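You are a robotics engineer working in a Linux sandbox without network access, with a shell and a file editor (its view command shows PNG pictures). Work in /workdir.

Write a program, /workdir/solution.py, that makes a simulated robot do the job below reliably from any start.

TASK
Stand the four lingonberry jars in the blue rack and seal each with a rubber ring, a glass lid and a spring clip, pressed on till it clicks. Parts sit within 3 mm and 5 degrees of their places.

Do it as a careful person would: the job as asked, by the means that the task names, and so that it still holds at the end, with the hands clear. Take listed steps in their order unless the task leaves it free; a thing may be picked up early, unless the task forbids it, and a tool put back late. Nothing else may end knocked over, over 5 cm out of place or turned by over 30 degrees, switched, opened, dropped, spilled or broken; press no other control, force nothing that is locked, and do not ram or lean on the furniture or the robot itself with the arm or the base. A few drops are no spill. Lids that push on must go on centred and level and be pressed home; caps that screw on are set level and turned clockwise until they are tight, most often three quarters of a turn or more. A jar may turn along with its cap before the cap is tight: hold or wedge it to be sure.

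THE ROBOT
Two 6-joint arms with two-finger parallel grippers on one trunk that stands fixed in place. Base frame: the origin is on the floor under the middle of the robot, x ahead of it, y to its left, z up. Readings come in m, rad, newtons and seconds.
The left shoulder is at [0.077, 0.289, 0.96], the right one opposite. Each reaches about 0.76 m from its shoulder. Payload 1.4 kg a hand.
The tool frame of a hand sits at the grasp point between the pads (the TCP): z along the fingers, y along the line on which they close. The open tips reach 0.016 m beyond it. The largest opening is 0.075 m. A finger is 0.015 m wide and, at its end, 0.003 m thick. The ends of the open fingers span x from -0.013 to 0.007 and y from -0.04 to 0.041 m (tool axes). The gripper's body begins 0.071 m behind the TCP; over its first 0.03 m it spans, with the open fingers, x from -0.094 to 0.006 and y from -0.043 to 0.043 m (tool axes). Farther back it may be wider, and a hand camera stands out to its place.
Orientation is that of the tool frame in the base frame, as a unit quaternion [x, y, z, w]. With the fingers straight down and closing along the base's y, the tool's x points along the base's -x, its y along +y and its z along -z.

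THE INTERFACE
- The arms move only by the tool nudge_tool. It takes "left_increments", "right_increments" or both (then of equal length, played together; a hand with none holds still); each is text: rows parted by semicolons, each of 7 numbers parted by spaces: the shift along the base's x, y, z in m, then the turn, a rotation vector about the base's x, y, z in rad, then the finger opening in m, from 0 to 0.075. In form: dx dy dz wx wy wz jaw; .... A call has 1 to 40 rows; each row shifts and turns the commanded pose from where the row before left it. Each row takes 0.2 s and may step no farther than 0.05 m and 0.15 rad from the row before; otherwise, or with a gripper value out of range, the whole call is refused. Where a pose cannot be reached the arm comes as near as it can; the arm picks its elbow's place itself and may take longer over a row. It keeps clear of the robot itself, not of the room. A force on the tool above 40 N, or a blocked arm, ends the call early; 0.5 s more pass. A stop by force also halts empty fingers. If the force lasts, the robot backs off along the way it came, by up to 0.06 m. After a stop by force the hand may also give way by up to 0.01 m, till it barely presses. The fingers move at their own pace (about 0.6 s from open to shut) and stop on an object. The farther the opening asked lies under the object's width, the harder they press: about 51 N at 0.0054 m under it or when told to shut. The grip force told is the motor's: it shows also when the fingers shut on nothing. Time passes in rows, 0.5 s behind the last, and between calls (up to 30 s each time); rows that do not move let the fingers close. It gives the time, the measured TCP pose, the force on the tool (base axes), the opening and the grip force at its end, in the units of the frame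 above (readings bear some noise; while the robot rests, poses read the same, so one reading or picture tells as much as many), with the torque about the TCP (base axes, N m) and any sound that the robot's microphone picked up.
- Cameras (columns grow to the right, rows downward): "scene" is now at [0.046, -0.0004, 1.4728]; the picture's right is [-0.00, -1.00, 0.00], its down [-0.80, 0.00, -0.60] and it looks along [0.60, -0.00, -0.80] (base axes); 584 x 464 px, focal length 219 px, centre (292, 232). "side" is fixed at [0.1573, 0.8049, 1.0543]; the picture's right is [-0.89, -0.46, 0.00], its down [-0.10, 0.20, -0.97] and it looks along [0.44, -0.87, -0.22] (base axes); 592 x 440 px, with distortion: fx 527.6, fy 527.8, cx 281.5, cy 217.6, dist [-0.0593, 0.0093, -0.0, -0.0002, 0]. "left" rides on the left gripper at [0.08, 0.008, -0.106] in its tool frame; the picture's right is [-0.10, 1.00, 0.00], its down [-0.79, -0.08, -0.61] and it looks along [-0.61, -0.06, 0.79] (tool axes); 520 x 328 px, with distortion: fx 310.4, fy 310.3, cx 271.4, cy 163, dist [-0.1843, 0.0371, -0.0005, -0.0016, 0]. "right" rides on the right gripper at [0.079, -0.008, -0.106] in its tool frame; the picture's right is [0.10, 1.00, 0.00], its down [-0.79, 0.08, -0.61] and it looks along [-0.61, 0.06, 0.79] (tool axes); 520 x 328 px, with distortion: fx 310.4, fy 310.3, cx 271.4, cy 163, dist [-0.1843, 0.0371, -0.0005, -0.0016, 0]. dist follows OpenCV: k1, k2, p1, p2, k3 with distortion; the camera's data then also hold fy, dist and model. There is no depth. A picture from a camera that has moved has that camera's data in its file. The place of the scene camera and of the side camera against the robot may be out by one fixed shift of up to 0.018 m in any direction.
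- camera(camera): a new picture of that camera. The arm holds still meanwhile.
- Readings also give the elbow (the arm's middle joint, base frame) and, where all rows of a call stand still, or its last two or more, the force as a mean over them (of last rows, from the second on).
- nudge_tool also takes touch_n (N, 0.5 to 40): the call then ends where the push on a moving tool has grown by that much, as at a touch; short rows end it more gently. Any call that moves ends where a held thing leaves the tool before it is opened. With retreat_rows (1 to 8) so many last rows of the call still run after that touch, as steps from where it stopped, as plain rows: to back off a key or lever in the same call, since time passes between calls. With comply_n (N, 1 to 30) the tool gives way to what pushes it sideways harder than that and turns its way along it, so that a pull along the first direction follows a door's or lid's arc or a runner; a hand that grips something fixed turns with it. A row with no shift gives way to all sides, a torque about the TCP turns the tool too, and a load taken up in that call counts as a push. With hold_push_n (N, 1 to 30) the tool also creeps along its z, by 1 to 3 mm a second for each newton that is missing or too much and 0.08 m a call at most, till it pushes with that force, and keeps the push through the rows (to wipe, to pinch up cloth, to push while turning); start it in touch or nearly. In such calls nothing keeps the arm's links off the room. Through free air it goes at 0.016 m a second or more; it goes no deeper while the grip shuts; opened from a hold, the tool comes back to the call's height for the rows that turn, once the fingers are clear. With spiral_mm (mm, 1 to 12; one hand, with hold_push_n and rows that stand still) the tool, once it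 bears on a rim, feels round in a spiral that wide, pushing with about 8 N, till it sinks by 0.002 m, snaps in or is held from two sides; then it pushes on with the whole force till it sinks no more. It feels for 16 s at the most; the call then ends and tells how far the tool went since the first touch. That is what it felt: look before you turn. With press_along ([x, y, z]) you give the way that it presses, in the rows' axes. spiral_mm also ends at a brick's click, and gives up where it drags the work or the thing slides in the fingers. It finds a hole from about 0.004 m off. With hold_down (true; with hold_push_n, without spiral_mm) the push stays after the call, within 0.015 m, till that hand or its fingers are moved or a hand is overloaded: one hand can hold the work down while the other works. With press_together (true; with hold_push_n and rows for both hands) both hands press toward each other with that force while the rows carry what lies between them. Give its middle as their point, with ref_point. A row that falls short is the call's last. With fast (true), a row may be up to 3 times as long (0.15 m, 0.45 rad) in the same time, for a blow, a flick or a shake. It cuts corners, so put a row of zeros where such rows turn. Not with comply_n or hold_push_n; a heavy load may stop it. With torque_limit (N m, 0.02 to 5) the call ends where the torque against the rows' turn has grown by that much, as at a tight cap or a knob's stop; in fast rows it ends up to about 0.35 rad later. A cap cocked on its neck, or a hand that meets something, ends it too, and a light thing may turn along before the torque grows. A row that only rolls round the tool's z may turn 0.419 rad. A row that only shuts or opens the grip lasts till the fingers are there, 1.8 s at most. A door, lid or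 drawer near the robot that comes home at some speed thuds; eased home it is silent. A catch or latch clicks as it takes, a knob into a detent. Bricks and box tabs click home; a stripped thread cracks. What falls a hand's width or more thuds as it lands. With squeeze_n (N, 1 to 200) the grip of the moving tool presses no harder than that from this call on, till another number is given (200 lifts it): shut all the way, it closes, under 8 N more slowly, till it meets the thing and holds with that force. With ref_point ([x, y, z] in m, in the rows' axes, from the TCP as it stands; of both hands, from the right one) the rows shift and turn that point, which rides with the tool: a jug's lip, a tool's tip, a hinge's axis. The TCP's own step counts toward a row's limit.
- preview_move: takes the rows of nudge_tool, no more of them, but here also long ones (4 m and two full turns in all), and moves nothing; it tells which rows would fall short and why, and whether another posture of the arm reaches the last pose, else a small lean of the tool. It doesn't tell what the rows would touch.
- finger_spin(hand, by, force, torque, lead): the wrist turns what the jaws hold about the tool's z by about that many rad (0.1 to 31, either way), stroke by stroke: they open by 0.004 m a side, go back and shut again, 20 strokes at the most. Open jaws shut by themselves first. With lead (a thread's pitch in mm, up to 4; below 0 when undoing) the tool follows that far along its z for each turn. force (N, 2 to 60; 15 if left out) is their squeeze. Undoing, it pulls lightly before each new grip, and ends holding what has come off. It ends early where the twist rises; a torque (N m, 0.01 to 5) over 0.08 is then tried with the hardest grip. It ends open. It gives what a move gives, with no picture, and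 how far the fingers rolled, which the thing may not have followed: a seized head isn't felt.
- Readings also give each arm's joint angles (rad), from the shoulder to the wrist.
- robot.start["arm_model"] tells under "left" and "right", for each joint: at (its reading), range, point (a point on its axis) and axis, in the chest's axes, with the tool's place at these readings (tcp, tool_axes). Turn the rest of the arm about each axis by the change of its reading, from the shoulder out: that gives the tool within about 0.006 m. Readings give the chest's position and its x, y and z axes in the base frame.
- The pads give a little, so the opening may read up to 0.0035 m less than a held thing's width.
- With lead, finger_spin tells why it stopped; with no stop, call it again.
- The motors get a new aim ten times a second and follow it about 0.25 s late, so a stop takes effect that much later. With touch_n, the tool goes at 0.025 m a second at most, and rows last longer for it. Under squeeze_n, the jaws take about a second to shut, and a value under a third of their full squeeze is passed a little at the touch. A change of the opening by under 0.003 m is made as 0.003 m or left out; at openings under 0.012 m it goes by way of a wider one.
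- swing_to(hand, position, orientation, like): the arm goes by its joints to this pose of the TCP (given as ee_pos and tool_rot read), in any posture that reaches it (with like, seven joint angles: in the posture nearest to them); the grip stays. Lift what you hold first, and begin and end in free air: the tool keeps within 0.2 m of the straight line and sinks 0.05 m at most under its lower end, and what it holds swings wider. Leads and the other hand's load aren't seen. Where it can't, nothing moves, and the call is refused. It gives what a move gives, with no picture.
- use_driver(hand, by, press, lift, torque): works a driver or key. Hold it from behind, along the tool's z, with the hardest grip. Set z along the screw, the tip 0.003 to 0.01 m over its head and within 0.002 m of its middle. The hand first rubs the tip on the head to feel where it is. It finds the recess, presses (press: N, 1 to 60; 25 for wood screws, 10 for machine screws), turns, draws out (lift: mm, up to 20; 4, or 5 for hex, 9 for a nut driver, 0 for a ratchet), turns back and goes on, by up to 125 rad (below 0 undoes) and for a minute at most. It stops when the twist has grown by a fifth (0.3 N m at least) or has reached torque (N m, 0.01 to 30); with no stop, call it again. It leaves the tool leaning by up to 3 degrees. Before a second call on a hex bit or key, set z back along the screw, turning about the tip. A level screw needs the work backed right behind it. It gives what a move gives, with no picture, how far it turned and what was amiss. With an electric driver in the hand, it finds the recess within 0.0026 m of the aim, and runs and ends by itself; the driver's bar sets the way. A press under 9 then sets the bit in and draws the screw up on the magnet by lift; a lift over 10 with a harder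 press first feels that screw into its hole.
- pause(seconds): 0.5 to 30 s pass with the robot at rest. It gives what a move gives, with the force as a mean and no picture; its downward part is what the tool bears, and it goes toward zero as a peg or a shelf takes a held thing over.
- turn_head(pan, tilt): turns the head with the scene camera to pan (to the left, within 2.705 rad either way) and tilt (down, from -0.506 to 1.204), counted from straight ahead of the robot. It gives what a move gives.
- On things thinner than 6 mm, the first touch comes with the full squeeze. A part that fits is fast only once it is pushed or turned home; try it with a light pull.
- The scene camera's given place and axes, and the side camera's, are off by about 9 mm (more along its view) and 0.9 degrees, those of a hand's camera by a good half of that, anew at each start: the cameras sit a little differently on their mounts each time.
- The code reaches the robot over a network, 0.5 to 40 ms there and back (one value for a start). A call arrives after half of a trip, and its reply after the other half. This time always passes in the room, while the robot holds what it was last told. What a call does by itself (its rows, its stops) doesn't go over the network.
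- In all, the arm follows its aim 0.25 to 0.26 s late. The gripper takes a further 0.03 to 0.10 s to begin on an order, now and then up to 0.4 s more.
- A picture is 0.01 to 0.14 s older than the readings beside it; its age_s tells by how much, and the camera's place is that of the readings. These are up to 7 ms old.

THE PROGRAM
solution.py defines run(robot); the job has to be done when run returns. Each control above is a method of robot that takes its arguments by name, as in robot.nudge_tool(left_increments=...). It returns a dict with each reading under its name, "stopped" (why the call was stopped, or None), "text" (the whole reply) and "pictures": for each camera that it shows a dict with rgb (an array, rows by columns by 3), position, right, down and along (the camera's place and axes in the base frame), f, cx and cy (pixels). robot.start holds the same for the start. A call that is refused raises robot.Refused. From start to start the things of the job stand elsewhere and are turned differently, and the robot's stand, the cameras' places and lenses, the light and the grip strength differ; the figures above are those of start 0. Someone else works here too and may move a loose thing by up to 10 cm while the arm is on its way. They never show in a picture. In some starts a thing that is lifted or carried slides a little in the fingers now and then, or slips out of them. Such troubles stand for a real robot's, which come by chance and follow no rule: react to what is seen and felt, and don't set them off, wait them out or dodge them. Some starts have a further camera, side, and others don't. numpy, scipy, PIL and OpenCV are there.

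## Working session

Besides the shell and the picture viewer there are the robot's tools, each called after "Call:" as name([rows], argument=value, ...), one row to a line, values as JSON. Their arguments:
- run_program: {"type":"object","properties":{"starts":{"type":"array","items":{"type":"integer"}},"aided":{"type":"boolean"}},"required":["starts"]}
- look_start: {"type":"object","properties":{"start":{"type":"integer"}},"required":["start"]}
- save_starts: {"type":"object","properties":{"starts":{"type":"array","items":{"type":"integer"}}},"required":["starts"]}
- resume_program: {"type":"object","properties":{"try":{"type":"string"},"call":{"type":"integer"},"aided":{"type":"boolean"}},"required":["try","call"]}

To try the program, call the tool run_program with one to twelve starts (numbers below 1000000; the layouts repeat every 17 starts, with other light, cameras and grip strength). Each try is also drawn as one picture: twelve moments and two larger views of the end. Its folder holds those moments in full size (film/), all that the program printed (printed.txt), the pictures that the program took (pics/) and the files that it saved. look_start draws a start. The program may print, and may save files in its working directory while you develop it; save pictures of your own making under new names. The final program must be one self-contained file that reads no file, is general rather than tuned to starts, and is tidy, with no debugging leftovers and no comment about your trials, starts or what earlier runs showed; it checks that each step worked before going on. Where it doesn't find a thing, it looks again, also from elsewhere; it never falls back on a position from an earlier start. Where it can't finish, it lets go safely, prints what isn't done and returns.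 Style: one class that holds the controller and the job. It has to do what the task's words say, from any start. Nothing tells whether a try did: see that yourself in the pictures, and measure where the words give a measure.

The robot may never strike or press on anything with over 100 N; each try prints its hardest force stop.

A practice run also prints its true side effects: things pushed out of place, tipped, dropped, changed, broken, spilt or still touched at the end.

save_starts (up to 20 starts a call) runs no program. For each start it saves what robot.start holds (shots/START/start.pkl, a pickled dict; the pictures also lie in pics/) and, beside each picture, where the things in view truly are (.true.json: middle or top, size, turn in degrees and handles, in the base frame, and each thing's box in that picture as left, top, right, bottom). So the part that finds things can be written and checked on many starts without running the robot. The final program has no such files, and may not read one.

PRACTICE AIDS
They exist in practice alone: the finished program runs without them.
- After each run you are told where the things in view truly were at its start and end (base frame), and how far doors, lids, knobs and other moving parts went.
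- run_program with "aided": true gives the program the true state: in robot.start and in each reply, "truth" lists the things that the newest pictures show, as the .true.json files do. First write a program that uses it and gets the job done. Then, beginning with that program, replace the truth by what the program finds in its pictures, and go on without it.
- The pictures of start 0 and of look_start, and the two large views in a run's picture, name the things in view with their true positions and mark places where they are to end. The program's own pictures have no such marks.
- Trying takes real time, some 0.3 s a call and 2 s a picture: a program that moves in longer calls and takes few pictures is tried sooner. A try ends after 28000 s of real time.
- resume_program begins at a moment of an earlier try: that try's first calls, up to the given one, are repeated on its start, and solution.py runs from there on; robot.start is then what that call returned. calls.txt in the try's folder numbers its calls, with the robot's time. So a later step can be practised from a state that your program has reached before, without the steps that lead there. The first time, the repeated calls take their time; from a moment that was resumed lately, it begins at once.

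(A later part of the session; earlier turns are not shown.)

```bash
cd /workdir && cat src/d_find.py src/d_plan.py
```

```text
    # ------------------------------------------------------------ knowing where things are

    def loose(self, kind):
        return [thing for thing in self.things if thing.kind == kind and thing.well is None]

    def forget(self, thing):
        self.things = [other for other in self.things if other is not thing]

    def notice(self, view, kinds=("ring", "lid", "jar", "clip")):
        """Adds the loose parts that a picture shows to those already known."""
        for kind in kinds:
            for place in suspects(view, kind)[:8]:
                pixel = project(view, place)
                rivals = [thing for thing in self.things if thing.kind != kind and thing.score > PARTS[thing.kind].sure + 0.1]
                if apart(place, self.rack.position) < PLATE_RADIUS + 0.01 or any(
                        apart(on_level(view, pixel, top_of(thing)[2]), top_of(thing)) < 0.03 for thing in rivals):
                    continue
                found = locate(view, kind, resting_poses(kind, place), 0.03 if kind == "jar" else 0.012, 4)
                if is_credible(view, found) and TABLE - 0.02 < found.position[2] < TABLE + 0.045:
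                    self.remember(found)

    def remember(self, found):
        """Of two sightings in one place, the surer one stands."""
        def margin(thing):
            return thing.score - PARTS[thing.kind].sure

        same = [thing for thing in self.things if thing.well is None
                and apart(top_of(thing), top_of(found)) < (0.045 if thing.kind == found.kind else 0.025)]
        if all(margin(found) > margin(thing) for thing in same):
            for thing in same:
                self.forget(thing)
            self.things.append(changed(found, well=None, tried=[]))

    def survey(self, arm, spots, distance=0.36):
        for spot in spots:
            view = self.look_at(arm, np.array([max(spot[0], 0.26), spot[1], PLATE]), distance, 0, -15 * DEG, 0.9)
            if view:
                self.notice(view)

    def survey_side(self, arm, round_):
        """Looks over one side of the table; each round does so from other places."""
        spots = (((-0.08, 0.33), (0.03, 0.38), (0.14, 0.3)),
                 ((-0.1, 0.2), (0.08, 0.2), (0.16, 0.42), (0.0, 0.5), (-0.13, 0.45)),
                 ((-0.16, 0.3), (-0.03, 0.28), (0.08, 0.33), (0.2, 0.33), (0.08, 0.52), (-0.14, 0.05), (0.14, 0.05)))[round_]
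        self.survey(arm, [self.rack.position[:2] + (x, y * arm.side) for x, y in spots], 0.36 - 0.03 * round_)

    def search(self, kind, count):
        """Looks round until this many loose parts of a kind are known, or everything has been looked at."""
        for round_ in range(3):
            for arm in sorted(self.arms, key=lambda arm: sum(
                    (thing.position[1] - self.rack.position[1]) * arm.side > 0 for thing in self.loose(kind))):
                if len(self.loose(kind)) < count:
                    self.survey_side(arm, round_)

    def seat(self, well, kind):
        return flat(self.rack.position + self.rack.frame @ well.place) + UP * PARTS[kind].seat

    def move_rack(self, position, frame):
        """Takes the rack, and what stands in it, to be at this pose."""
        self.rack.position, self.rack.frame = flat(position) + UP * PLATE, levelled(frame)
        for well in self.wells:
            for thing in well.stack:
                thing.position = self.seat(well, thing.kind)

    def masked(self, arm, view, things=()):
        """The picture without the hand's load and these things."""
        hidden = np.zeros_like(view.hidden)
        for thing in things:
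            paint(hidden, view, thing.position + BODY[thing.kind] @ thing.frame.T)
        if arm.load:
            points = BODY[arm.load.thing.kind] * (1, view.opening / 0.057 if arm.load.thing.kind == "ring" else 1, 1)
            paint(hidden, view, view.tool[0] + (arm.load.position + points @ arm.load.frame.T) @ view.tool[1].T)
        return changed(view, hidden=view.hidden | cv2.dilate(hidden, np.ones((5, 5), np.uint8)))

    def sight_rack(self, arm, view, *more):
        """Fits the rack near where it is known to stand, or gives None."""
        view = self.masked(arm, view, [well.stack[0] for well in self.wells if well.stack] + list(more))
        _, position, frame = slide_over(view, rack_outline, [(self.rack.position, self.rack.frame)], 0.015)[0]
        found = align([view], rack_outline, position, frame, [0.01, 0.01, 0.0005, 0.003, 0.003, 0.1], (6, 4, 3, 2, 2))
        return found if found.fit > 0.5 and found.seen > 60 else None

    def sight_jar(self, arm, views, well, guess=None):
        """Fits the jar in a well, with what is already on it, or gives None."""
        outline = stack_outline(len(well.stack))
        views = [self.masked(arm, view) for view in views]
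        if guess is None:
            guess = slide_over(views[-1], outline, [(self.seat(well, "jar"), np.eye(3))], 0.02)[0][1]
        found = fit_part(views, "jar", guess, np.eye(3), [0.005, 0.005, 0.0003, 0.003, 0.003, 0.001], outline)
        return found if found.score > 0.45 else None

    def find_rack_again(self, arm):
        """Finds the rack, with whatever stands in it, after it has been moved."""
        for distance, yaw in ((0.36, 0), (0.42, 35), (0.42, -35)):
            view = self.look_at(arm, self.rack.position, distance, yaw * DEG, -10 * DEG, 0.94)
            middle = view and blue_disc(self.masked(arm, view), self.rack.position, 0.2)
            if middle is None:
                continue
            view = self.masked(arm, view)
            middle = align([view], plate_outline, middle, np.eye(3), [0.02, 0.02] + [0.001] * 4, (16, 10, 6, 4)).position

            def outline(eye):
                return rack_outline(eye) + [(points + place, *rest) for well in self.wells if well.stack
                                            for place in [well.place + UP * (PARTS["jar"].seat - PLATE)]
                                            for points, *rest in stack_outline(len(well.stack))(eye - place)]

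            poses = [(middle, self.rack.frame @ turn(UP * yaw)) for yaw in np.arange(-44, 45, 2) * DEG]
            self.move_rack(*slide_over(view, outline, poses, 0.01)[0][1:])
            found = self.sight_rack(arm, view)
            if found:
                self.move_rack(found.position, found.frame)
                return True
        return False

    # ------------------------------------------------------------ planning

    def pose_cost(self, arm, position, frame, obstacles, opening):
        """How awkward a tool pose is: near the arm's limits, near other things, or near the card behind the rack."""
        slack = min(self.slack(arm, position, frame), self.slack(arm, position + UP * 0.025, frame))
        if slack < 0:
            return np.inf
        cramp = max(0.02 - self.room(arm, position, frame, obstacles, opening), 0)
        tips = position + np.vstack([points[5:8] for points in finger_points(opening)]) @ frame.T
        body = position + HAND @ frame.T
        behind = np.max(body[:, 0] - 0.2 * (body[:, 2] - TABLE)) - max(self.rack.position[0] + 0.14, position[0] + 0.03)
        return (max(1 - slack / 0.2, 0) ** 2 + (cramp / 0.01) ** 2 + 100 * max(cramp - 0.018, 0) / 0.01
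                + (max(TABLE + 0.002 - tips[:, 2].min(), 0) / 0.002) ** 2 + (max(behind, 0) / 0.03) ** 2)

    def best_yaw(self, arm, place, pose_at, obstacles, opening, tried=()):
        """The least cost of the pose `pose_at(yaw)` near this place, and its yaw. Yaws already tried cost more."""
        best = (np.inf, 0.0)
        if apart(place, shoulder(arm.side)) < 0.72:
            for offset in sorted(np.arange(-120, 121, 15) * DEG, key=abs):
                yaw = bearing(arm.side, place) + offset
                cost = 0.5 * offset ** 2 + sum(1.5 * max(np.cos(2 * (yaw - old)), 0) for old in tried)
                if cost < best[0]:
                    best = min(best, (cost + self.pose_cost(arm, *pose_at(yaw), obstacles, opening), yaw))
        return best

    def grasp_options(self, arm, kind, position, axis, obstacles, tried=()):
        """For each of the leans, the cost and the yaw of the best grasp on a part."""
        return [self.best_yaw(arm, position, lambda yaw: grasp_pose(kind, position, axis, yaw, lean), obstacles,
                              PARTS[kind].approach, tried) for lean in LEANS]

    def take_options(self, arm, thing):
        if is_lying(thing):
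            return [(self.lying_grasp(arm, thing)[0], 0.0)] * len(LEANS)
        under = thing.well.stack if thing.well else []
        return self.grasp_options(arm, thing.kind, thing.position, thing.frame[:, 2], self.obstacles(thing, *under), thing.tried)

    def put_options(self, arm, kind, well):
        return self.grasp_options(arm, kind, self.seat(well, kind), UP, self.obstacles(*well.stack))

    def best_move(self, arm, thing, well, takes, puts):
        costs = [take[0] + put[0] + ((lean - 8 * DEG) / (20 * DEG)) ** 2 for take, put, lean in zip(takes, puts, LEANS)]
        best = int(np.argmin(costs))
        return Record(arm=arm, thing=thing, well=well, cost=min(costs[best], 1e4), lean=LEANS[best], yaw=takes[best][1])

    def next_move(self, kind, wells):
        """Shares the loose parts of a kind out among these wells, and gives the move that should come first."""
        things = sorted(self.loose(kind), key=lambda thing: 0.1 * len(thing.tried) - thing.score)[:len(wells)]
        puts = [[self.put_options(arm, kind, well) for arm in self.arms] for well in wells]
        moves = []
        for thing in things:
            takes = [self.take_options(arm, thing) for arm in self.arms]
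            moves.append([min((self.best_move(arm, thing, well, *options) for arm, *options in zip(self.arms, takes, put)),
                              key=lambda move: move.cost) for well, put in zip(wells, puts)])
        shares = [[row[i] for row, i in zip(moves, order)] for order in permutations(range(len(wells)), len(things))]
        share = [move for move in min(shares, key=lambda share: sum(move.cost for move in share)) if move.cost < 60]
        return min(share, default=None, key=lambda move: 2 * move.arm.parked + 0.3 * move.cost
                   - 8 * apart(self.seat(move.well, kind), shoulder(move.arm.side)))

    def lying_grasp(self, arm, jar):
        """The cost and the pose of the best grasp across the flange of a jar that lies on its side."""
        axis, obstacles, best = jar.frame[:, 2], self.obstacles(jar), (np.inf, None)
        options = [((lean / (25 * DEG)) ** 2 + (roll / (15 * DEG)) ** 2 + (skew / (8 * DEG)) ** 2,
                    turn(axis * roll) @ hand_frame(np.arctan2(axis[1], axis[0]) + way + skew, lean))
                   for way in (0, np.pi) for skew in np.array([-16, -8, 0, 8, 16]) * DEG
                   for lean in np.arange(-30, 46, 7.5) * DEG for roll in np.arange(-30, 31, 6) * DEG]
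        for cost, frame in sorted(options, key=lambda option: option[0]):
            if cost < best[0]:
                pose = top_of(jar) - frame @ PIVOT, frame
                best = min(best, (cost + self.pose_cost(arm, *pose, obstacles, OPEN), pose), key=lambda option: option[0])
        return best

    def put_pose(self, arm, seat, yaw):
        """The tool pose that holds the load level on this seat."""
        frame = turn(UP * yaw) @ FINGERS_DOWN @ tilt_to(-arm.load.frame[:, 2]).T
        return seat - frame @ arm.load.position, frame
```

```bash
cd /workdir && cat src/d_take.py src/d_zput.py src/d_zzjob.py; cat wrap.py; cat solution.py
```

```text
    # ------------------------------------------------------------ taking a part

    def holds(self, arm):
        return arm.load is not None and abs(self.opening(arm) - PARTS[arm.load.thing.kind].width) < 0.008

    def check(self, arm, done):
        """Gives up the present move if the load is gone or the arm was stopped."""
        if arm.load and not self.holds(arm):
            raise RuntimeError(f"the {arm.load.thing.kind} is not in the hand")
        if not done:
            raise RuntimeError(f"the arm was stopped: {self.reading['stopped']}")

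    def steady(self, arm, position, frame, tolerance=0.001):
        """Glides to a pose in free air until the readings agree with it."""
        for _ in range(3):
            self.check(arm, self.glide(arm, position, frame, 0.008))
            miss = self.pose(arm)[0] - position
            if np.linalg.norm(miss * (1, 1, 0.6)) < tolerance:
                break

    def take_pose(self, move):
        """Plans the grasp again for where the part is now known to be."""
        arm, thing = move.arm, move.thing
        if is_lying(thing):
            cost, pose = self.lying_grasp(arm, thing)
        else:
            move.__dict__.update(vars(self.best_move(arm, thing, move.well, self.take_options(arm, thing),
                                                     self.put_options(arm, thing.kind, move.well))))
            cost, pose = move.cost, grasp_pose(thing.kind, thing.position, thing.frame[:, 2], move.yaw, move.lean)
        if cost > 60:
            raise RuntimeError(f"there is no good way to take the {thing.kind}")
        return pose

    def close_look(self, move):
        """Looks at the part from just over its grasp, until the two agree. Gives the grasp's pose."""
        arm, thing = move.arm, move.thing
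        position, frame = self.take_pose(move)
        for _ in range(3):
            look = self.raised(arm, (position - frame[:, 2] * 0.065, frame), position[2] + 0.05)
            self.check(arm, self.travel(arm, *look) and self.glide(arm, *look))
            view = self.picture(arm)
            poses = [(thing.position, thing.frame)] + resting_poses(thing.kind, middle_of(thing))
            found = locate(view, thing.kind, poses, 0.02)
            if not is_credible(view, found):
                self.forget(thing)
                self.survey(arm, [thing.position], 0.36)
                raise RuntimeError(f"the {thing.kind} is not where it was")
            found = at_rest([view], found, (TABLE, BOARD, ON_PUCK) if thing.kind == "ring" else (TABLE, BOARD))
            shift, tilt = found.position - thing.position, angle_between(found.frame[:, 2], thing.frame[:, 2])
            thing.position, thing.frame, thing.score = found.position, found.frame, found.score
            earlier, (position, frame) = frame, self.take_pose(move)
            if np.linalg.norm(shift) < 0.012 and tilt < 10 * DEG and np.linalg.norm(turn_between(earlier, frame)) < 20 * DEG:
                break
        return position, frame

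    def take(self, move):
        arm, thing, part = move.arm, move.thing, PARTS[move.thing.kind]
        self.make_way(arm)
        arm.jaw = OPEN
        position, frame = self.close_look(move)
        thing.tried.append(move.yaw)
        arm.jaw = part.approach
        self.steady(arm, position - frame[:, 2] * 0.03, frame, 0.002)
        self.check(arm, self.glide(arm, position, settle=False))
        arm.free_bias = arm.bias
        position, frame = self.pose(arm)
        load = Record(thing=thing, position=(thing.position - position) @ frame * (1, 0, 1), frame=frame.T @ thing.frame)
        if thing.kind == "ring":
            self.lift_ring(arm, thing)
            load.frame = levelled(frame @ load.frame * (1, 1, 1))
            load.frame = frame.T @ np.array([np.cross(frame[:, 1], UP), frame[:, 1], UP]).T
            arm.load = load
        else:
            self.grip(arm, 0, 5 if is_lying(thing) else part.force)
            arm.load = load
            self.check(arm, True)
            if thing.kind == "clip":
                self.grip(arm, 0)
            self.rise(arm, 0.085 if is_lying(thing) else 0.05)
        if is_lying(thing):
            self.swing_upright(arm, move.lean)
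        self.see_load(arm, self.picture(arm))

    def rise(self, arm, height):
        """Lifts the hand straight up, drawing it in where the arm would not reach."""
        self.check(arm, self.slide(arm, UP * 0.02, 0.012))
        position = self.raised(arm, arm.aim, arm.aim[0][2] + height - 0.02)[0]
        self.check(arm, self.slide(arm, position - arm.aim[0], 0.02))

    def lift_ring(self, arm, ring):
        """Works a ring off its peg. Half squeezed it creeps out of the fingers, so they take it deep and squeeze it flat
        as soon as they are clear of the peg."""
        self.grip(arm, 0.063, 25)
        self.grip(arm, 0.0505, 25)
        position, frame = arm.aim
        self.slide(arm, UP * 0.008, 0.004)
        self.glide(arm, position - UP * 0.004, frame, settle=False)
        self.pucks.append(ring.position)
        start = self.motor_angles(arm, *arm.aim)
        goal = self.raised(arm, arm.aim, arm.aim[0][2] + 0.045)
        arm.aim = goal
        q = self.pushed(arm, [start, self.motor_angles(arm, *goal)])[0]
        self.send(arm, [q] * 5, [0.0505, 0.0505, 0.015, 0.015, 0.015], squeeze_n=200)

    def see_load(self, arm, view, pitches=(0,)):
        """Finds how the load lies in the hand. It stays between the pads, but may have slid and turned there."""
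        load, kind = arm.load, arm.load.thing.kind
        self.check(arm, True)
        outline = squashed_outline(view.opening) if kind == "ring" else OUTLINE[kind]
        rise = PARTS[kind].top
        top = view.tool[0] + view.tool[1] @ (load.position + load.frame[:, 2] * rise)
        frames = [view.tool[1] @ turn(Y * pitch) @ load.frame for pitch in pitches]
        in_hand = changed(view, origin=arm.mount[0], axes=arm.mount[1])
        options = [fit_part([in_hand], kind, (position - view.tool[0]) @ view.tool[1], view.tool[1].T @ frame,
                            [0.004, 0.001, 0.004, 0.02, 0.1, 0.05], outline)
                   for _, position, frame in slide_over(view, outline, [(top - frame[:, 2] * rise - UP * drop, frame)
                                                                        for frame in frames for drop in (0, 0.005, 0.01)], 0.008)[:4]]
        found = max(options, key=lambda found: found.score)
        if found.score > 0.4:
            load.position, load.frame = found.position, found.frame
        return found

    def swing_upright(self, arm, lean):
        """A jar that is held lightly by its flange hangs some way off upright, where friction stops it. Turning the hand
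        on beyond that sets how it hangs in the hand; then a firm grip keeps it so."""
        self.see_load(arm, self.picture(arm), np.arange(-110, 111, 8) * DEG)
        position, frame = self.pose(arm)
        axis = frame @ arm.load.frame[:, 2]
        lag = abs(np.arcsin(axis @ unit(np.cross(frame[:, 1], UP))))
        held_at = np.arctan2(-arm.load.frame[0, 2], -arm.load.frame[2, 2])
        wound = lean - lag * np.sign(held_at - lean)
        outward = unit(flat(position - shoulder(arm.side)))
        position = shoulder(arm.side) + outward * 0.4
        yaw = bearing(arm.side, position)
        options = [(flat(position) + UP * 0.91, hand_frame(yaw, wound + (lean - wound) * share)) for share in np.arange(0, 1, 0.1)]
        self.check(arm, self.travel(arm, *next(pose for pose in options if self.slack(arm, *pose) > 0)))
        self.grip(arm, 0, PARTS["jar"].force)
        self.see_load(arm, self.picture(arm), np.arange(-70, 71, 7) * DEG)

    # ------------------------------------------------------------ putting a part in its place

    def put_yaw(self, arm, well):
        kind = arm.load.thing.kind
        seat = self.seat(well, kind)
        return self.best_yaw(arm, seat, lambda yaw: self.put_pose(arm, seat, yaw), self.obstacles(*well.stack),
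                             PARTS[kind].approach)

    def aim_at_well(self, arm, well, yaw):
        """Looks at the well from beside it, where the load hides least. Gives the seat as seen from there, or None."""
        kind = arm.load.thing.kind
        position, frame = self.put_pose(arm, self.seat(well, kind), yaw)
        height = position[2] + (0.095 if kind == "jar" else 0.06)
        looks = [self.raised(arm, (position + frame[:, 1] * shift, frame), height) for shift in (-0.07, 0.07)]
        obstacles = self.obstacles()
        look = min(looks, key=lambda look: apart(look[0], arm.aim[0]) - 20 * min(self.room(arm, *look, obstacles), 0.02))
        self.check(arm, self.travel(arm, *look) and self.glide(arm, *look))
        view = self.picture(arm)
        self.see_load(arm, view)
        if kind == "jar":
            rack = self.sight_rack(arm, view)
            if rack:
                self.move_rack(rack.position, rack.frame)
            return rack and rack.position + rack.frame @ well.place + UP * (PARTS["jar"].seat - PLATE)
        jar = self.sight_jar(arm, [view], well)
        return jar and jar.position + UP * (PARTS[kind].seat - PARTS["jar"].seat)

    def put(self, arm, well):
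        thing = arm.load.thing
        kind = thing.kind
        for _ in range(3):
            cost, yaw = self.put_yaw(arm, well)
            if cost > 60:
                raise RuntimeError(f"the {kind} can't be brought to its place")
            seat = self.aim_at_well(arm, well, yaw)
            if seat is not None:
                break
            self.find_rack_again(arm)
        else:
            raise RuntimeError(f"the place for the {kind} can't be seen")
        position, frame = self.put_pose(arm, seat, yaw)
        self.check(arm, self.slide_to(arm, *self.raised(arm, (position, frame), arm.aim[0][2])))
        hover = {"jar": 0.028, "ring": 0.035, "lid": 0.02, "clip": 0.036}[kind]
        self.steady(arm, position + UP * hover, frame)
        view = self.picture(arm)
        self.see_load(arm, view)
        if kind != "jar":
            self.second = self.sight_jar(arm, [view], well, flat(seat) + UP * (seat[2] - PARTS[kind].seat + PARTS["jar"].seat))
        position, frame = self.put_pose(arm, seat, yaw)
        if kind == "ring":
            self.drop_ring(arm, seat, position, frame)
        else:
            self.steady(arm, position + UP * (hover - 0.008), frame)
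            self.glide(arm, position - UP * (0.01 if kind == "jar" else 0.004), step=0.004, settle=False)
            if kind == "clip":
                thing.clicked = self.press(arm)
        self.let_go(arm)
        thing.position, thing.frame = seat, levelled(thing.frame)
        return seat

    def slide_to(self, arm, position, frame):
        return self.send(arm, [q + arm.bias for q in self.line(arm, position, frame, 0.025)])

    def drop_ring(self, arm, seat, position, frame):
        """Lets the ring spring back just over the jar's neck and slip down round it."""
        tips = position[2] + np.min(FINGER[5:7] @ frame[2])
        neck = seat[2] + 0.0085
        self.steady(arm, position + UP * (neck + 0.003 - tips), frame, 0.0007)
        self.grip(arm, 0.05)

    def press(self, arm):
        """Pushes straight down, harder and harder, until the clip clicks."""
        self.heard = ""
        for force in range(6, 46, 4):
            q = self.joints(arm)
            goal, shake = q + arm.bias - force * pad_moves(arm.side, q)[:, 2] / STIFFNESS, dither(arm.side, q)
            if not self.send(arm, [goal + shake, goal - shake, goal]) or "snap" in self.heard:
                break
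        self.send(arm, [self.joints(arm) + arm.bias])
        arm.aim = self.pose(arm)
        return "snap" in self.heard

    def let_go(self, arm):
        """Opens the hand and draws it back."""
        opening = PARTS[arm.load.thing.kind].approach
        arm.load = None
        self.grip(arm, opening)
        arm.aim, arm.bias = self.pose(arm), arm.free_bias
        position, frame = arm.aim
        self.slide(arm, -frame[:, 2] * 0.03, 0.012)
        arm.jaw = OPEN
        self.slide_to(arm, *self.raised(arm, (position - frame[:, 2] * 0.06, frame), position[2] + 0.05))
        self.grip(arm, OPEN)

    # ------------------------------------------------------------ the job

    def inspect(self, arm, well, thing):
        view = self.picture(arm)
        return True

    def recover(self, arm):
        if self.holds(arm):
            self.let_go(arm)
        elif arm.load:
            self.forget(arm.load.thing)
            arm.load, arm.jaw = None, OPEN
            self.slide_to(arm, *self.raised(arm, arm.aim, arm.aim[0][2] + 0.05))

    def fit_one(self, kind, wells):
        self.search(kind, len(wells))
        move = self.next_move(kind, wells)
        if move is None:
            for well in wells:
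                well.failures += 3
            return
        try:
            self.take(move)
            self.put(move.arm, move.well)
            if self.inspect(move.arm, move.well, move.thing):
                move.thing.well = move.well
                move.well.stack.append(move.thing)
        except RuntimeError as trouble:
            self.report(trouble)
            move.well.failures += 1
            self.recover(move.arm)

    def report(self, text):
        print(text)

    def prepare(self):
        for arm in self.arms:
            self.park(arm)
        if not self.spot_rack():
            return False
        for arm in self.arms:
            self.learn_arm(arm)
            self.survey_side(arm, 0)
        return True

    def work(self):
        for level, kind in enumerate(PARTS):
            while True:
                wells = [well for well in self.wells if len(well.stack) == level and well.failures < 6]
                if not wells:
                    break
                self.fit_one(kind, wells)
        for arm in self.arms:
            self.park(arm)
"""development wrapper: logs calls, views and truth"""
import pickle, time, os, traceback, numpy as np, job
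from job import *
cv2.setNumThreads(1)
np.set_printoptions(precision=4,suppress=True,linewidth=190)
class Rec:
    def __init__(s,robot): s._r=robot; s.start=robot.start; s.Refused=robot.Refused; s.n=0; s.note(robot.start)
    def note(s,r):
        if r.get('truth'): s.now=r['truth']
    def __getattr__(s,name):
        if name=='now': return []
        f=getattr(s._r,name)
        def g(**k):
            r=f(**k); s.n+=1; s.note(r); return r
        return g
KIND={'lingonberry jar':'jar','rubber ring':'ring','glass lid':'lid','spring clip':'clip','preserving rack':'rack'}
STATE=('arms','rack','things','wells','pucks','rack_sightings')
def mm(v): return '('+' '.join(f'{x*1e3:.1f}' for x in v)+')'
def tl(f): return f'{angle_between(UP,f[:,2])/DEG:.1f}'
def centre(t):
    c=np.array(t['centre'],float)
    if KIND.get(t['name'])=='clip': y=t['yaw']*DEG; c[:2]-=.0063*np.array([-np.sin(y),np.cos(y)])
    return c
class Dev(Preserver):
    def __init__(s,robot,ck=None):
        s.out=open('out.txt','w'); s.views=[]; s.tag=''; s.t0=time.time(); s.step=0
        if ck is None: super().__init__(Rec(robot))
        else:
            d=pickle.load(open(ck,'rb')); s.robot=Rec(robot); s.reading=robot.start; s.heard=''; s.robot.n=d.pop('n'); s.step=d.pop('step'); s.__dict__.update(d)
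    def say(s,*a): print(f"[{s.robot.n} {s.reading['time_s']:.0f}s]",*a,file=s.out,flush=True)
    def report(s,t): s.say('TROUBLE',t)
    def ck(s): 
        os.makedirs('ck',exist_ok=True); d={k:v for k,v in vars(s).items() if k not in('out','views','tag','t0','robot','reading','heard')}; d['n']=s.robot.n; pickle.dump(d,open(f'ck/{s.robot.n}.pkl','wb'))
    def picture(s,arm):
        v=super().picture(arm); v.arm=arm.name; v.tag=s.tag; v.truth=s.robot.now; v.call=s.robot.n
        w=changed(v,rgb=v.rgb.astype(np.uint8),mount=arm.mount,step=s.step,snap=pickle.dumps(dict(load=arm.load,rack=s.rack,wells=s.wells,things=s.things,well=getattr(s,'cur',None))))
        s.views.append(w); return v
    def send(s,arm,*a,**k):
        ok=super().send(arm,*a,**k)
        odd=[l for l in s.reading['text'].split('\n') if not l.startswith(('left_','right_','time','chest','head','left joints','right joints','truth'))]
        if odd: s.say('  !',arm.name,[o[:110] for o in odd])
        return ok
    def true(s,kind,p):
        T=[t for t in s.robot.now if KIND.get(t['name'])==kind]
        return min(T,key=lambda t:np.linalg.norm(centre(t)-p)) if T else None
    def fit_one(s,kind,wells):
        s.step+=1; s.ck(); s.say(f'=== step {s.step} {kind}'); s.tag='search'; super().fit_one(kind,wells)
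    def take(s,m):
        s.cur=m.well; s.tag='take'; s.say('take',m.arm.name,m.thing.kind,m.thing.position.round(3),'tilt',tl(m.thing.frame),f'cost {m.cost:.1f} lean {m.lean/DEG:.0f} yaw {m.yaw/DEG:.0f}'); super().take(m)
    def close_look(s,m):
        r=super().close_look(m); s.say(' seen',m.thing.position.round(4),'tilt',tl(m.thing.frame),f'score {m.thing.score:.2f} lean {m.lean/DEG:.0f} yaw {m.yaw/DEG:.0f}'); s.tag='held'; return r
    def see_load(s,arm,view,*a):
        p=arm.load.position.copy(); f=super().see_load(arm,view,*a); l=arm.load
        s.say(' load',mm(l.position),'d',mm(f.position-p),f'pitch {np.arctan2(-f.frame[0,2],-f.frame[2,2])/DEG:.1f} roll {f.frame[1,2]/DEG:.1f} score {f.score:.2f} w {s.opening(arm):.4f}'); return f
    def sight_jar(s,arm,views,well,*a):
        f=super().sight_jar(arm,views,well,*a); s.say(' jar',f and (mm(f.position-s.seat(well,'jar')),round(f.score,2))); return f
    def sight_rack(s,arm,view,*a):
        f=super().sight_rack(arm,view,*a); s.say(' rack',f and (mm(f.position-s.rack.position),round(f.fit,2),f.seen)); return f
    def put(s,arm,well): s.tag='put'; return super().put(arm,well)
    def press(s,arm):
        r=super().press(arm); s.say(' press',r); return r
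    def inspect(s,arm,well,thing):
        s.tag='inspect'; r=super().inspect(arm,well,thing); t=s.true(thing.kind,thing.position); j=s.true('jar',s.seat(well,'jar')+UP*.03)
        s.say(' INSPECT',thing.kind,r,'truth',t and (t['centre'][2],t['tilt'],j and mm((centre(t)-centre(j))[:2]))); return r
    def save(s):
        pickle.dump(dict(views=s.views,arms=s.arms,rack=s.rack,things=s.things,sightings=s.rack_sightings),open('views.pkl','wb')); s.say('real',round(time.time()-s.t0))
import os; os.environ['OMP_NUM_THREADS']=os.environ['OPENBLAS_NUM_THREADS']='1'
import sys; sys.path.insert(0,'/workdir')
from wrap import *
def rows(b,arm,R,**k):
    txt=';'.join(f'{d[0]:.5f} {d[1]:.5f} {d[2]:.5f} 0 0 0 {j}' for d,j in R)
    b.reading=b.robot.nudge_tool(**{arm.name+'_increments':txt},**k); arm.jaw=R[-1][1]
    st=b.reading['stopped'] or 'out of reach' in b.reading['text']
    arm.command=b.measured(arm) if st else (arm.command[0]+sum(d for d,j in R),arm.command[1]); arm.aim=b.pose(arm); return b.reading['stopped']
def trial(b,arm,th,var,lean):
    b.make_way(arm); arm.jaw=OPEN; b.tag='take'
    yaw=bearing(arm.side,th.position)
    while b.slack(arm,grasp_pose('ring',th.position,UP,yaw,lean)[0]+UP*.05,hand_frame(yaw,lean))<0: lean+=3*DEG
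    p,f=grasp_pose('ring',th.position,UP,yaw,lean); look=b.raised(arm,(p-f[:,2]*.065,f),0); b.travel(arm,*look); b.glide(arm,*look); v=b.picture(arm)
    fd=locate(v,'ring',resting_poses('ring',th.position),.02); fd=at_rest([v],fd,(ON_PUCK,)); t0=b.true('ring',th.position)
    if t0['tilt']>2: return False
    th.position=fd.position; p,f=grasp_pose('ring',th.position,UP,yaw,lean); p=p+UP*(.009-var['depth'])-unit(flat(f[:,0]))*var['dx']
    b.steady(arm,p-f[:,2]*.025,f,.002); b.glide(arm,p,settle=False); e=b.pose(arm)[0]-p; Z=np.zeros(3); b.tag='held'
    def st_(n):
        b.picture(arm); t=b.true('ring',th.position); d=centre(t)-centre(t0); pos,fr=b.pose(arm); X_=unit(flat(fr[:,0]))
        b.say(f"    {n}: ring dx {d@X_*1e3:.0f} dz {d[2]*1e3:.0f} tilt {t['tilt']} | hand dx {(pos-p)@X_*1e3:.1f} tips {(pos[2]+np.min(FINGER[5:7]@fr[2]))*1e3:.1f} w {b.opening(arm)*1e3:.1f} F {b.reading[arm.name+'_grasp_force']}")
    b.grip(arm,.063,25); b.grip(arm,var['jaw'],25); st_('grip')
    for i in range(4):
        if not b.slide(arm,UP*.005,.01) or b.opening(arm)<var['jaw']+.002: break
    st_('pop')
    if var['down']: b.slide(arm,p-b.pose(arm)[0]-UP*.003,.005); st_('down')
    q=b.pushed(arm,[b.motor_angles(arm,*arm.aim),b.motor_angles(arm,arm.aim[0]+UP*var['up'],arm.aim[1])])[0]
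    st=not b.send(arm,[q]*4,[var['jaw']]*var['wait']+[.015]*(4-var['wait']),squeeze_n=200); arm.aim=b.pose(arm)
    z=b.pose(arm)[0][2]-p[2]; v=b.picture(arm); t=b.true('ring',th.position); pos,fr=b.pose(arm); tips=pos[2]+np.min(FINGER[5:7]@fr[2])
    b.say(arm.name,var,f'lean {lean/DEG:.0f} err {mm(e)} stop {bool(st)} rose {z*1e3:.0f} w {b.opening(arm):.4f} ring over tips {(t["centre"][2]-tips)*1e3:.1f} tilt {t["tilt"]} moved {mm(centre(t)-centre(t0))}')
    if abs(b.opening(arm)-.0254)<.005:
        arm.load=Record(thing=th,position=(np.array([*(pos+fr@PAD)[:2],t['centre'][2]-.0015])-pos)@fr,frame=fr.T@np.array([np.cross(fr[:,1],UP),fr[:,1],UP]).T)
        b.see_load(arm,v); ld=arm.load.position; arm.load=None
        goal=th.position-f@ld; goal[2]=ON_PUCK+.0045+.003-np.min(FINGER[5:7]@f[2]); b.steady(arm,goal+UP*.008,f); b.steady(arm,goal,f,.0007); b.grip(arm,.05); b.grip(arm,OPEN)
        b.slide(arm,UP*.04); b.picture(arm); t=b.true('ring',th.position); b.say('   back',t['tilt'],mm(centre(t)-centre(t0)))
    else: arm.jaw=OPEN; b.slide(arm,UP*.04)
    return True
V=[dict(depth=.012,jaw=.0505,down=0,up=.03,wait=1,dx=0,lean=20),dict(depth=.012,jaw=.0505,down=1,up=.03,wait=1,dx=-.004,lean=20),dict(depth=.012,jaw=.0505,down=1,up=.03,wait=1,dx=.004,lean=20),dict(depth=.012,jaw=.0505,down=1,up=.03,wait=1,dx=0,lean=0)]
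def run(robot):
    b=Dev(robot)
    try:
        b.prepare(); b.ck(); k=int(os.getcwd().split('start')[-1])
        for th in sorted(b.loose('ring'),key=lambda t:t.position[1]):
            arm=b.arms[int(th.position[1]<b.rack.position[1])]
            for i in range(2):
                k+=1
                if not trial(b,arm,th,V[k%len(V)],V[k%len(V)]['lean']*DEG): break
    except Exception: b.say(traceback.format_exc())
    finally: b.save()
```

```bash
cd /workdir && cat src/b_vis.py; cat sv.py; cat build.sh; cat last.sh
```

```text
# ---------------------------------------------------------------- finding things

def blue_disc(view, near, within):
    """The middle of the blue patch that best matches the rack's plate, or None."""
    blue = (blueness(cv2.GaussianBlur(view.rgb, (0, 0), 1)) > 0.15) & (view.hidden == 0)
    blue = cv2.morphologyEx(cv2.morphologyEx(blue.astype(np.uint8), cv2.MORPH_OPEN, np.ones((3, 3))),
                            cv2.MORPH_CLOSE, np.ones((5, 5)))
    options = []
    for pixels in blobs(blue, 400):
        rim = on_level(view, cv2.convexHull(pixels.astype(np.int32))[:, 0], PLATE)[:, :2].astype(np.float32)
        middle, radius = cv2.minEnclosingCircle(rim / MM)
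        middle = np.r_[np.array(middle) * MM, PLATE]
        mismatch = abs(radius * MM / PLATE_RADIUS - 1) + abs(cv2.contourArea(rim) / (np.pi * PLATE_RADIUS ** 2) - 1)
        if apart(middle, near) < within and mismatch < 0.7:
            options.append((mismatch + apart(middle, near), middle))
    return min(options, key=lambda option: option[0])[1] if options else None


def find_rack(view, near):
    """The full pose of the empty rack in a picture whose own pose is still rough, or None."""
    middle = blue_disc(view, near, 0.15)
    if middle is None:
        return None
    plate = align([view], plate_outline, middle, np.eye(3), [0.02] * 3 + [0.05, 0.05, 0.001], (20, 12, 8, 5))
    rims = np.vstack([well + circle(24, (RIM_INNER + RIM_OUTER) / 2, RIM_HEIGHT) for well in well_places()])
    blurred = blueness(cv2.GaussianBlur(view.rgb, (0, 0), 2))
    frames = [plate.frame @ turn(UP * yaw) for yaw in np.arange(-45, 45, 3) * DEG]
    frame = min(frames, key=lambda frame: sample(blurred, project(view, plate.position + rims @ frame.T)).mean())
    found = align([view], rack_outline, plate.position, frame, [0.02] * 3 + [0.1] * 3, (10, 7, 5, 3, 2, 2))
    return found if found.fit > 0.55 and found.seen > 150 else None


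def edge_field(view):
    """For each pixel, the direction of its edge as a doubled angle, scaled from 0 (no edge) to 1 (a clear one)."""
    if not hasattr(view, "field"):
        levels = np.log(view.rgb + 15)
        grey = levels.mean(2, keepdims=True)
        bands = np.dstack([cv2.GaussianBlur(grey, (0, 0), 0.8), 2 * cv2.GaussianBlur(levels - grey, (0, 0), 1.1)])
        across, down = cv2.Sobel(bands, -1, 1, 0), cv2.Sobel(bands, -1, 0, 1)
        power = (across ** 2 + down ** 2).sum(2)
        field = np.dstack([(across ** 2 - down ** 2).sum(2), 2 * (across * down).sum(2)])
        view.field = field / (power + 3 * np.median(power[view.hidden == 0]) + 1e-4)[..., None]
    return view.field * (view.hidden == 0)[..., None]


def template(view, outline, position, frame):
    """A body's outline in a picture: its pixels, and what the edge field should be there."""
    curves = outline((view.origin - position) @ frame)
    points, tangents = np.vstack([curve[0] for curve in curves]), np.vstack([curve[1] for curve in curves])
    pixels = project(view, position + points @ frame.T)
    along = unit(project(view, position + (points + 1e-4 * unit(tangents)) @ frame.T) - pixels)
    return pixels, np.stack([along[:, 1] ** 2 - along[:, 0] ** 2, -2 * along[:, 0] * along[:, 1]], 1)


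def agreement(views, outline, position, frame):
    """How well the pictures' edges run along a body's outline: about 0 by chance, 1 at best."""
    total, count = 0.0, 0.0
    for view in views:
        pixels, wanted = template(view, outline, position, frame)
        seen = in_sight(view, pixels)
        total += (sample(edge_field(view), pixels) * wanted)[seen].sum()
        count += seen.sum() + 0.3 * (~seen).sum()
    return total / count


def slide_over(view, outline, poses, radius):
    """Shifts the outline of each pose over the picture. Gives (agreement, position, frame) at its best shift, best first."""
    pad = 200
    field = cv2.copyMakeBorder(cv2.GaussianBlur(edge_field(view), (0, 0), 1), pad, pad, pad, pad, cv2.BORDER_CONSTANT)
    found = []
    for position, frame in poses:
        middle = position + frame[:, 2] * 0.02
        reach = int(min(radius * view.focal[0] / np.linalg.norm(middle - view.origin), 80)) + 1
        pixels, wanted = template(view, outline, position, frame)
        scores = np.zeros((2 * reach + 1, 2 * reach + 1), np.float32)
        for (column, row), weights in zip(pixels.round().astype(int) + pad - reach, wanted.astype(np.float32)):
            patch = field[max(row, 0):row + len(scores), max(column, 0):column + len(scores)]
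            if patch.shape[:2] == scores.shape:
                scores += patch @ weights
        shift = np.array(np.unravel_index(scores.argmax(), scores.shape))[::-1] - reach
        moved = on_level(view, project(view, middle) + shift, middle[2]) - middle
        found.append((scores.max() / len(pixels), position + moved, frame))
    return sorted(found, key=lambda option: -option[0])


def resting_poses(kind, place):
    """The ways in which a part may rest near this place: level, astride a board's edge, or on its side."""
    place = flat(place)
    if kind == "ring":
        return [(place + UP * height, np.eye(3)) for height in (ON_PUCK, BOARD, TABLE)]
    lean = {"jar": 14, "lid": 17, "clip": 12}[kind] * DEG
    stances = [(place + UP * height, np.eye(3)) for height in (BOARD, TABLE)]
    stances += [(place + UP * (TABLE + 0.007), turn(axis * lean)) for axis in circle(8 if kind == "lid" else 6)]
    if kind == "clip":
        return [(position, frame @ turn(UP * yaw)) for position, frame in stances for yaw in np.arange(0, 120, 10) * DEG]
    if kind == "jar":
        stances = [(place + UP * position[2] - flat(frame[:, 2]) * 0.06, frame) for position, frame in stances]
        stances += [(place + UP * (TABLE + 0.029) - flat(axis) * 0.036, tilt_to(unit(axis + UP * 0.04))) for axis in circle(30)]
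    return stances


def is_level(frame):
    return frame[2, 2] > np.cos(6 * DEG)


def levelled(frame):
    return tilt_to(frame[:, 2]).T @ frame


def top_of(thing):
    return thing.position + thing.frame[:, 2] * PARTS[thing.kind].top


def middle_of(thing):
    return thing.position + thing.frame @ BODY[thing.kind].mean(0) if is_lying(thing) else top_of(thing)


def is_lying(thing):
    return thing.kind == "jar" and thing.frame[2, 2] < 0.5


def fit_part(views, kind, position, frame, spread, outline=None):
    """Aligns a part's outline and scores how well it fits."""
    outline = outline or OUTLINE[kind]
    found = align(views, outline, position, frame, spread, (4, 3, 2, 2))
    found.kind, found.score = kind, np.sqrt(max(agreement(views, outline, found.position, found.frame), 0) * found.fit)
    return found


def locate(view, kind, poses, radius, tries=5):
    """The best fit of a part among these poses, each shifted by up to `radius`. A level one is preferred."""
    ranked = slide_over(view, OUTLINE[kind], poses, radius)
    level = [option for option in ranked[tries:] if is_level(option[2])]
    options = [fit_part([view], kind, position, frame, [0.005] * 3 + [0.1] * 3)
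               for _, position, frame in ranked[:tries] + level[:1]]
    return max(options, key=lambda found: found.score + 0.05 * is_level(found.frame))


def at_rest(views, found, heights, outline=None):
    """Fits a level part again, knowing that it stands at one of these heights."""
    height = min(heights, key=lambda height: abs(height - found.position[2]))
    if not is_level(found.frame) or abs(height - found.position[2]) > 0.008:
        return found
    top, eye, rise = top_of(found), views[-1].origin, PARTS[found.kind].top
    position = eye + (top - eye) * (height + rise - eye[2]) / (top[2] - eye[2]) - UP * rise
    return fit_part(views, found.kind, position, levelled(found.frame), [0.005, 0.005, 0.0003, 0.003, 0.003, 0.1], outline)


def has_colour(view, found):
    """Whether a jar's fruit shows red, and a lid green, where the fit has them."""
    if found.kind not in ("jar", "lid"):
        return True
    points = cylinder(0.012, 0.055, 0.066) if found.kind == "jar" else cylinder(0.0255, 0.011, 0.011)
    pixels = project(view, found.position + points @ found.frame.T)
    red = redness(sample(view.rgb, pixels))[in_sight(view, pixels)]
    return len(red) > 8 and (np.percentile(red, 70) > 0.55 if found.kind == "jar" else np.percentile(red, 40) < 0.12)


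def is_credible(view, found):
    return found.score > PARTS[found.kind].sure and has_colour(view, found)


def from_above(view, height):
    """The picture as a map of the table at this height, 2 mm to a cell: the cells' places, colours, and which are seen."""
    places = np.dstack([*np.meshgrid(np.arange(0.15, 0.8, 0.002), np.arange(-0.7, 0.7, 0.002), indexing="ij")])
    places = np.dstack([places, np.full(places.shape[:2], height)])
    pixels = project(view, places)
    offsets = places - view.origin
    facing = (unit(offsets) @ view.axes[:, 2] > 0.6) & (unit(offsets)[..., 2] < -0.55)
    return places, sample(view.rgb, pixels), in_sight(view, pixels) & facing


def band_mean(values, seen, inner, outer):
    """The mean of a map's seen cells between two distances, in mm, from each cell."""
    distance = 2 * np.hypot(*np.mgrid[-25:26, -25:26])
    band = ((distance >= inner) & (distance <= outer)).astype(np.float32)
    weight = cv2.filter2D(seen.astype(np.float32), -1, band)
    return cv2.filter2D((values * seen).astype(np.float32), -1, band) / np.maximum(weight, 1)


def clip_likeness(colours, seen):
    """How well a map's edges form a clip's hub and three arms round each cell."""
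    field = edge_field(Record(rgb=colours, hidden=(~seen).astype(np.uint8)))
    above = Record(origin=UP * 10, axes=np.array([Y, X, -UP]).T, focal=np.full(2, 5000.0), centre=np.full(2, 20.0),
                   lens=np.zeros(5))
    best = np.zeros(seen.shape, np.float32)
    for yaw in np.arange(0, 120, 10) * DEG:
        pixels, wanted = template(above, clip_outline, np.zeros(3), turn(UP * yaw))
        top = (np.abs(np.linalg.norm(pixels - 20, axis=1) - 9.5) < 4.3)
        kernel = np.zeros((41, 41, 2), np.float32)
        np.add.at(kernel, tuple(pixels[top].round().astype(int).T[::-1]), wanted[top] / top.sum())
        best = np.maximum(best, sum(cv2.filter2D(field[..., i], -1, kernel[..., i]) for i in (0, 1)))
    return best


def suspects(view, kind):
    """The places on the table that look most like a part of this kind."""
    places, colours, seen = from_above(view, {"jar": 0.795, "ring": 0.765, "lid": 0.757, "clip": 0.772}[kind])
    if not seen.any():
        return []
    red = np.clip(redness(colours), -0.15, 1.1)
    if kind == "jar":
        likeness = band_mean(red, seen, 0, 15) - band_mean(red, seen, 38, 50) - 0.25
    elif kind == "ring":
        likeness = band_mean(red, seen, 22, 28) - np.maximum(band_mean(red, seen, 0, 17), band_mean(red, seen, 33, 39)) - 0.12
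    elif kind == "lid":
        likeness = band_mean(red, seen, 32, 40) - band_mean(red, seen, 0, 26) - 0.02
        likeness *= band_mean(blueness(colours), seen, 0, 26) < 0.35
    else:
        likeness = clip_likeness(colours, seen) - 0.2
    likeness = likeness * seen
    peaks = (likeness > 0) & (likeness == cv2.dilate(likeness, np.ones((35, 35))))
    return list(places[peaks][np.argsort(-likeness[peaks])])
# sv.py run cols scale call call ... : show the pictures taken at these calls (or ranges a-b)
from ds import *
d=load(sys.argv[1]); want=[tuple(map(int,(a.split('-')*2)[:2])) if '-' in a else (int(a),int(a)) for a in sys.argv[4:]]
mont([img(v,float(sys.argv[3]),text=f'{v.call} {v.tag}') for v in d['views'] if any(a<=v.call<=b for a,b in want)],int(sys.argv[2]))
#!/bin/bash
cd /workdir; cat src/a_base.py src/b_vis.py src/c_arm.py $(ls src/d_*.py 2>/dev/null) > job.py; python3 -m py_compile job.py
#!/bin/bash
# last.sh npics [cols scale crop]
cd /workdir; d=$(ls -d runs/* | tail -1); cut -c1-190 $d/out.txt; python3 mont.py ${2:-3} ${3:-2} ${4:-100,0,420,220} $(ls $d/pics/*_{left,right}.png 2>/dev/null| grep -v /000_ | sort | tail -$1)
```

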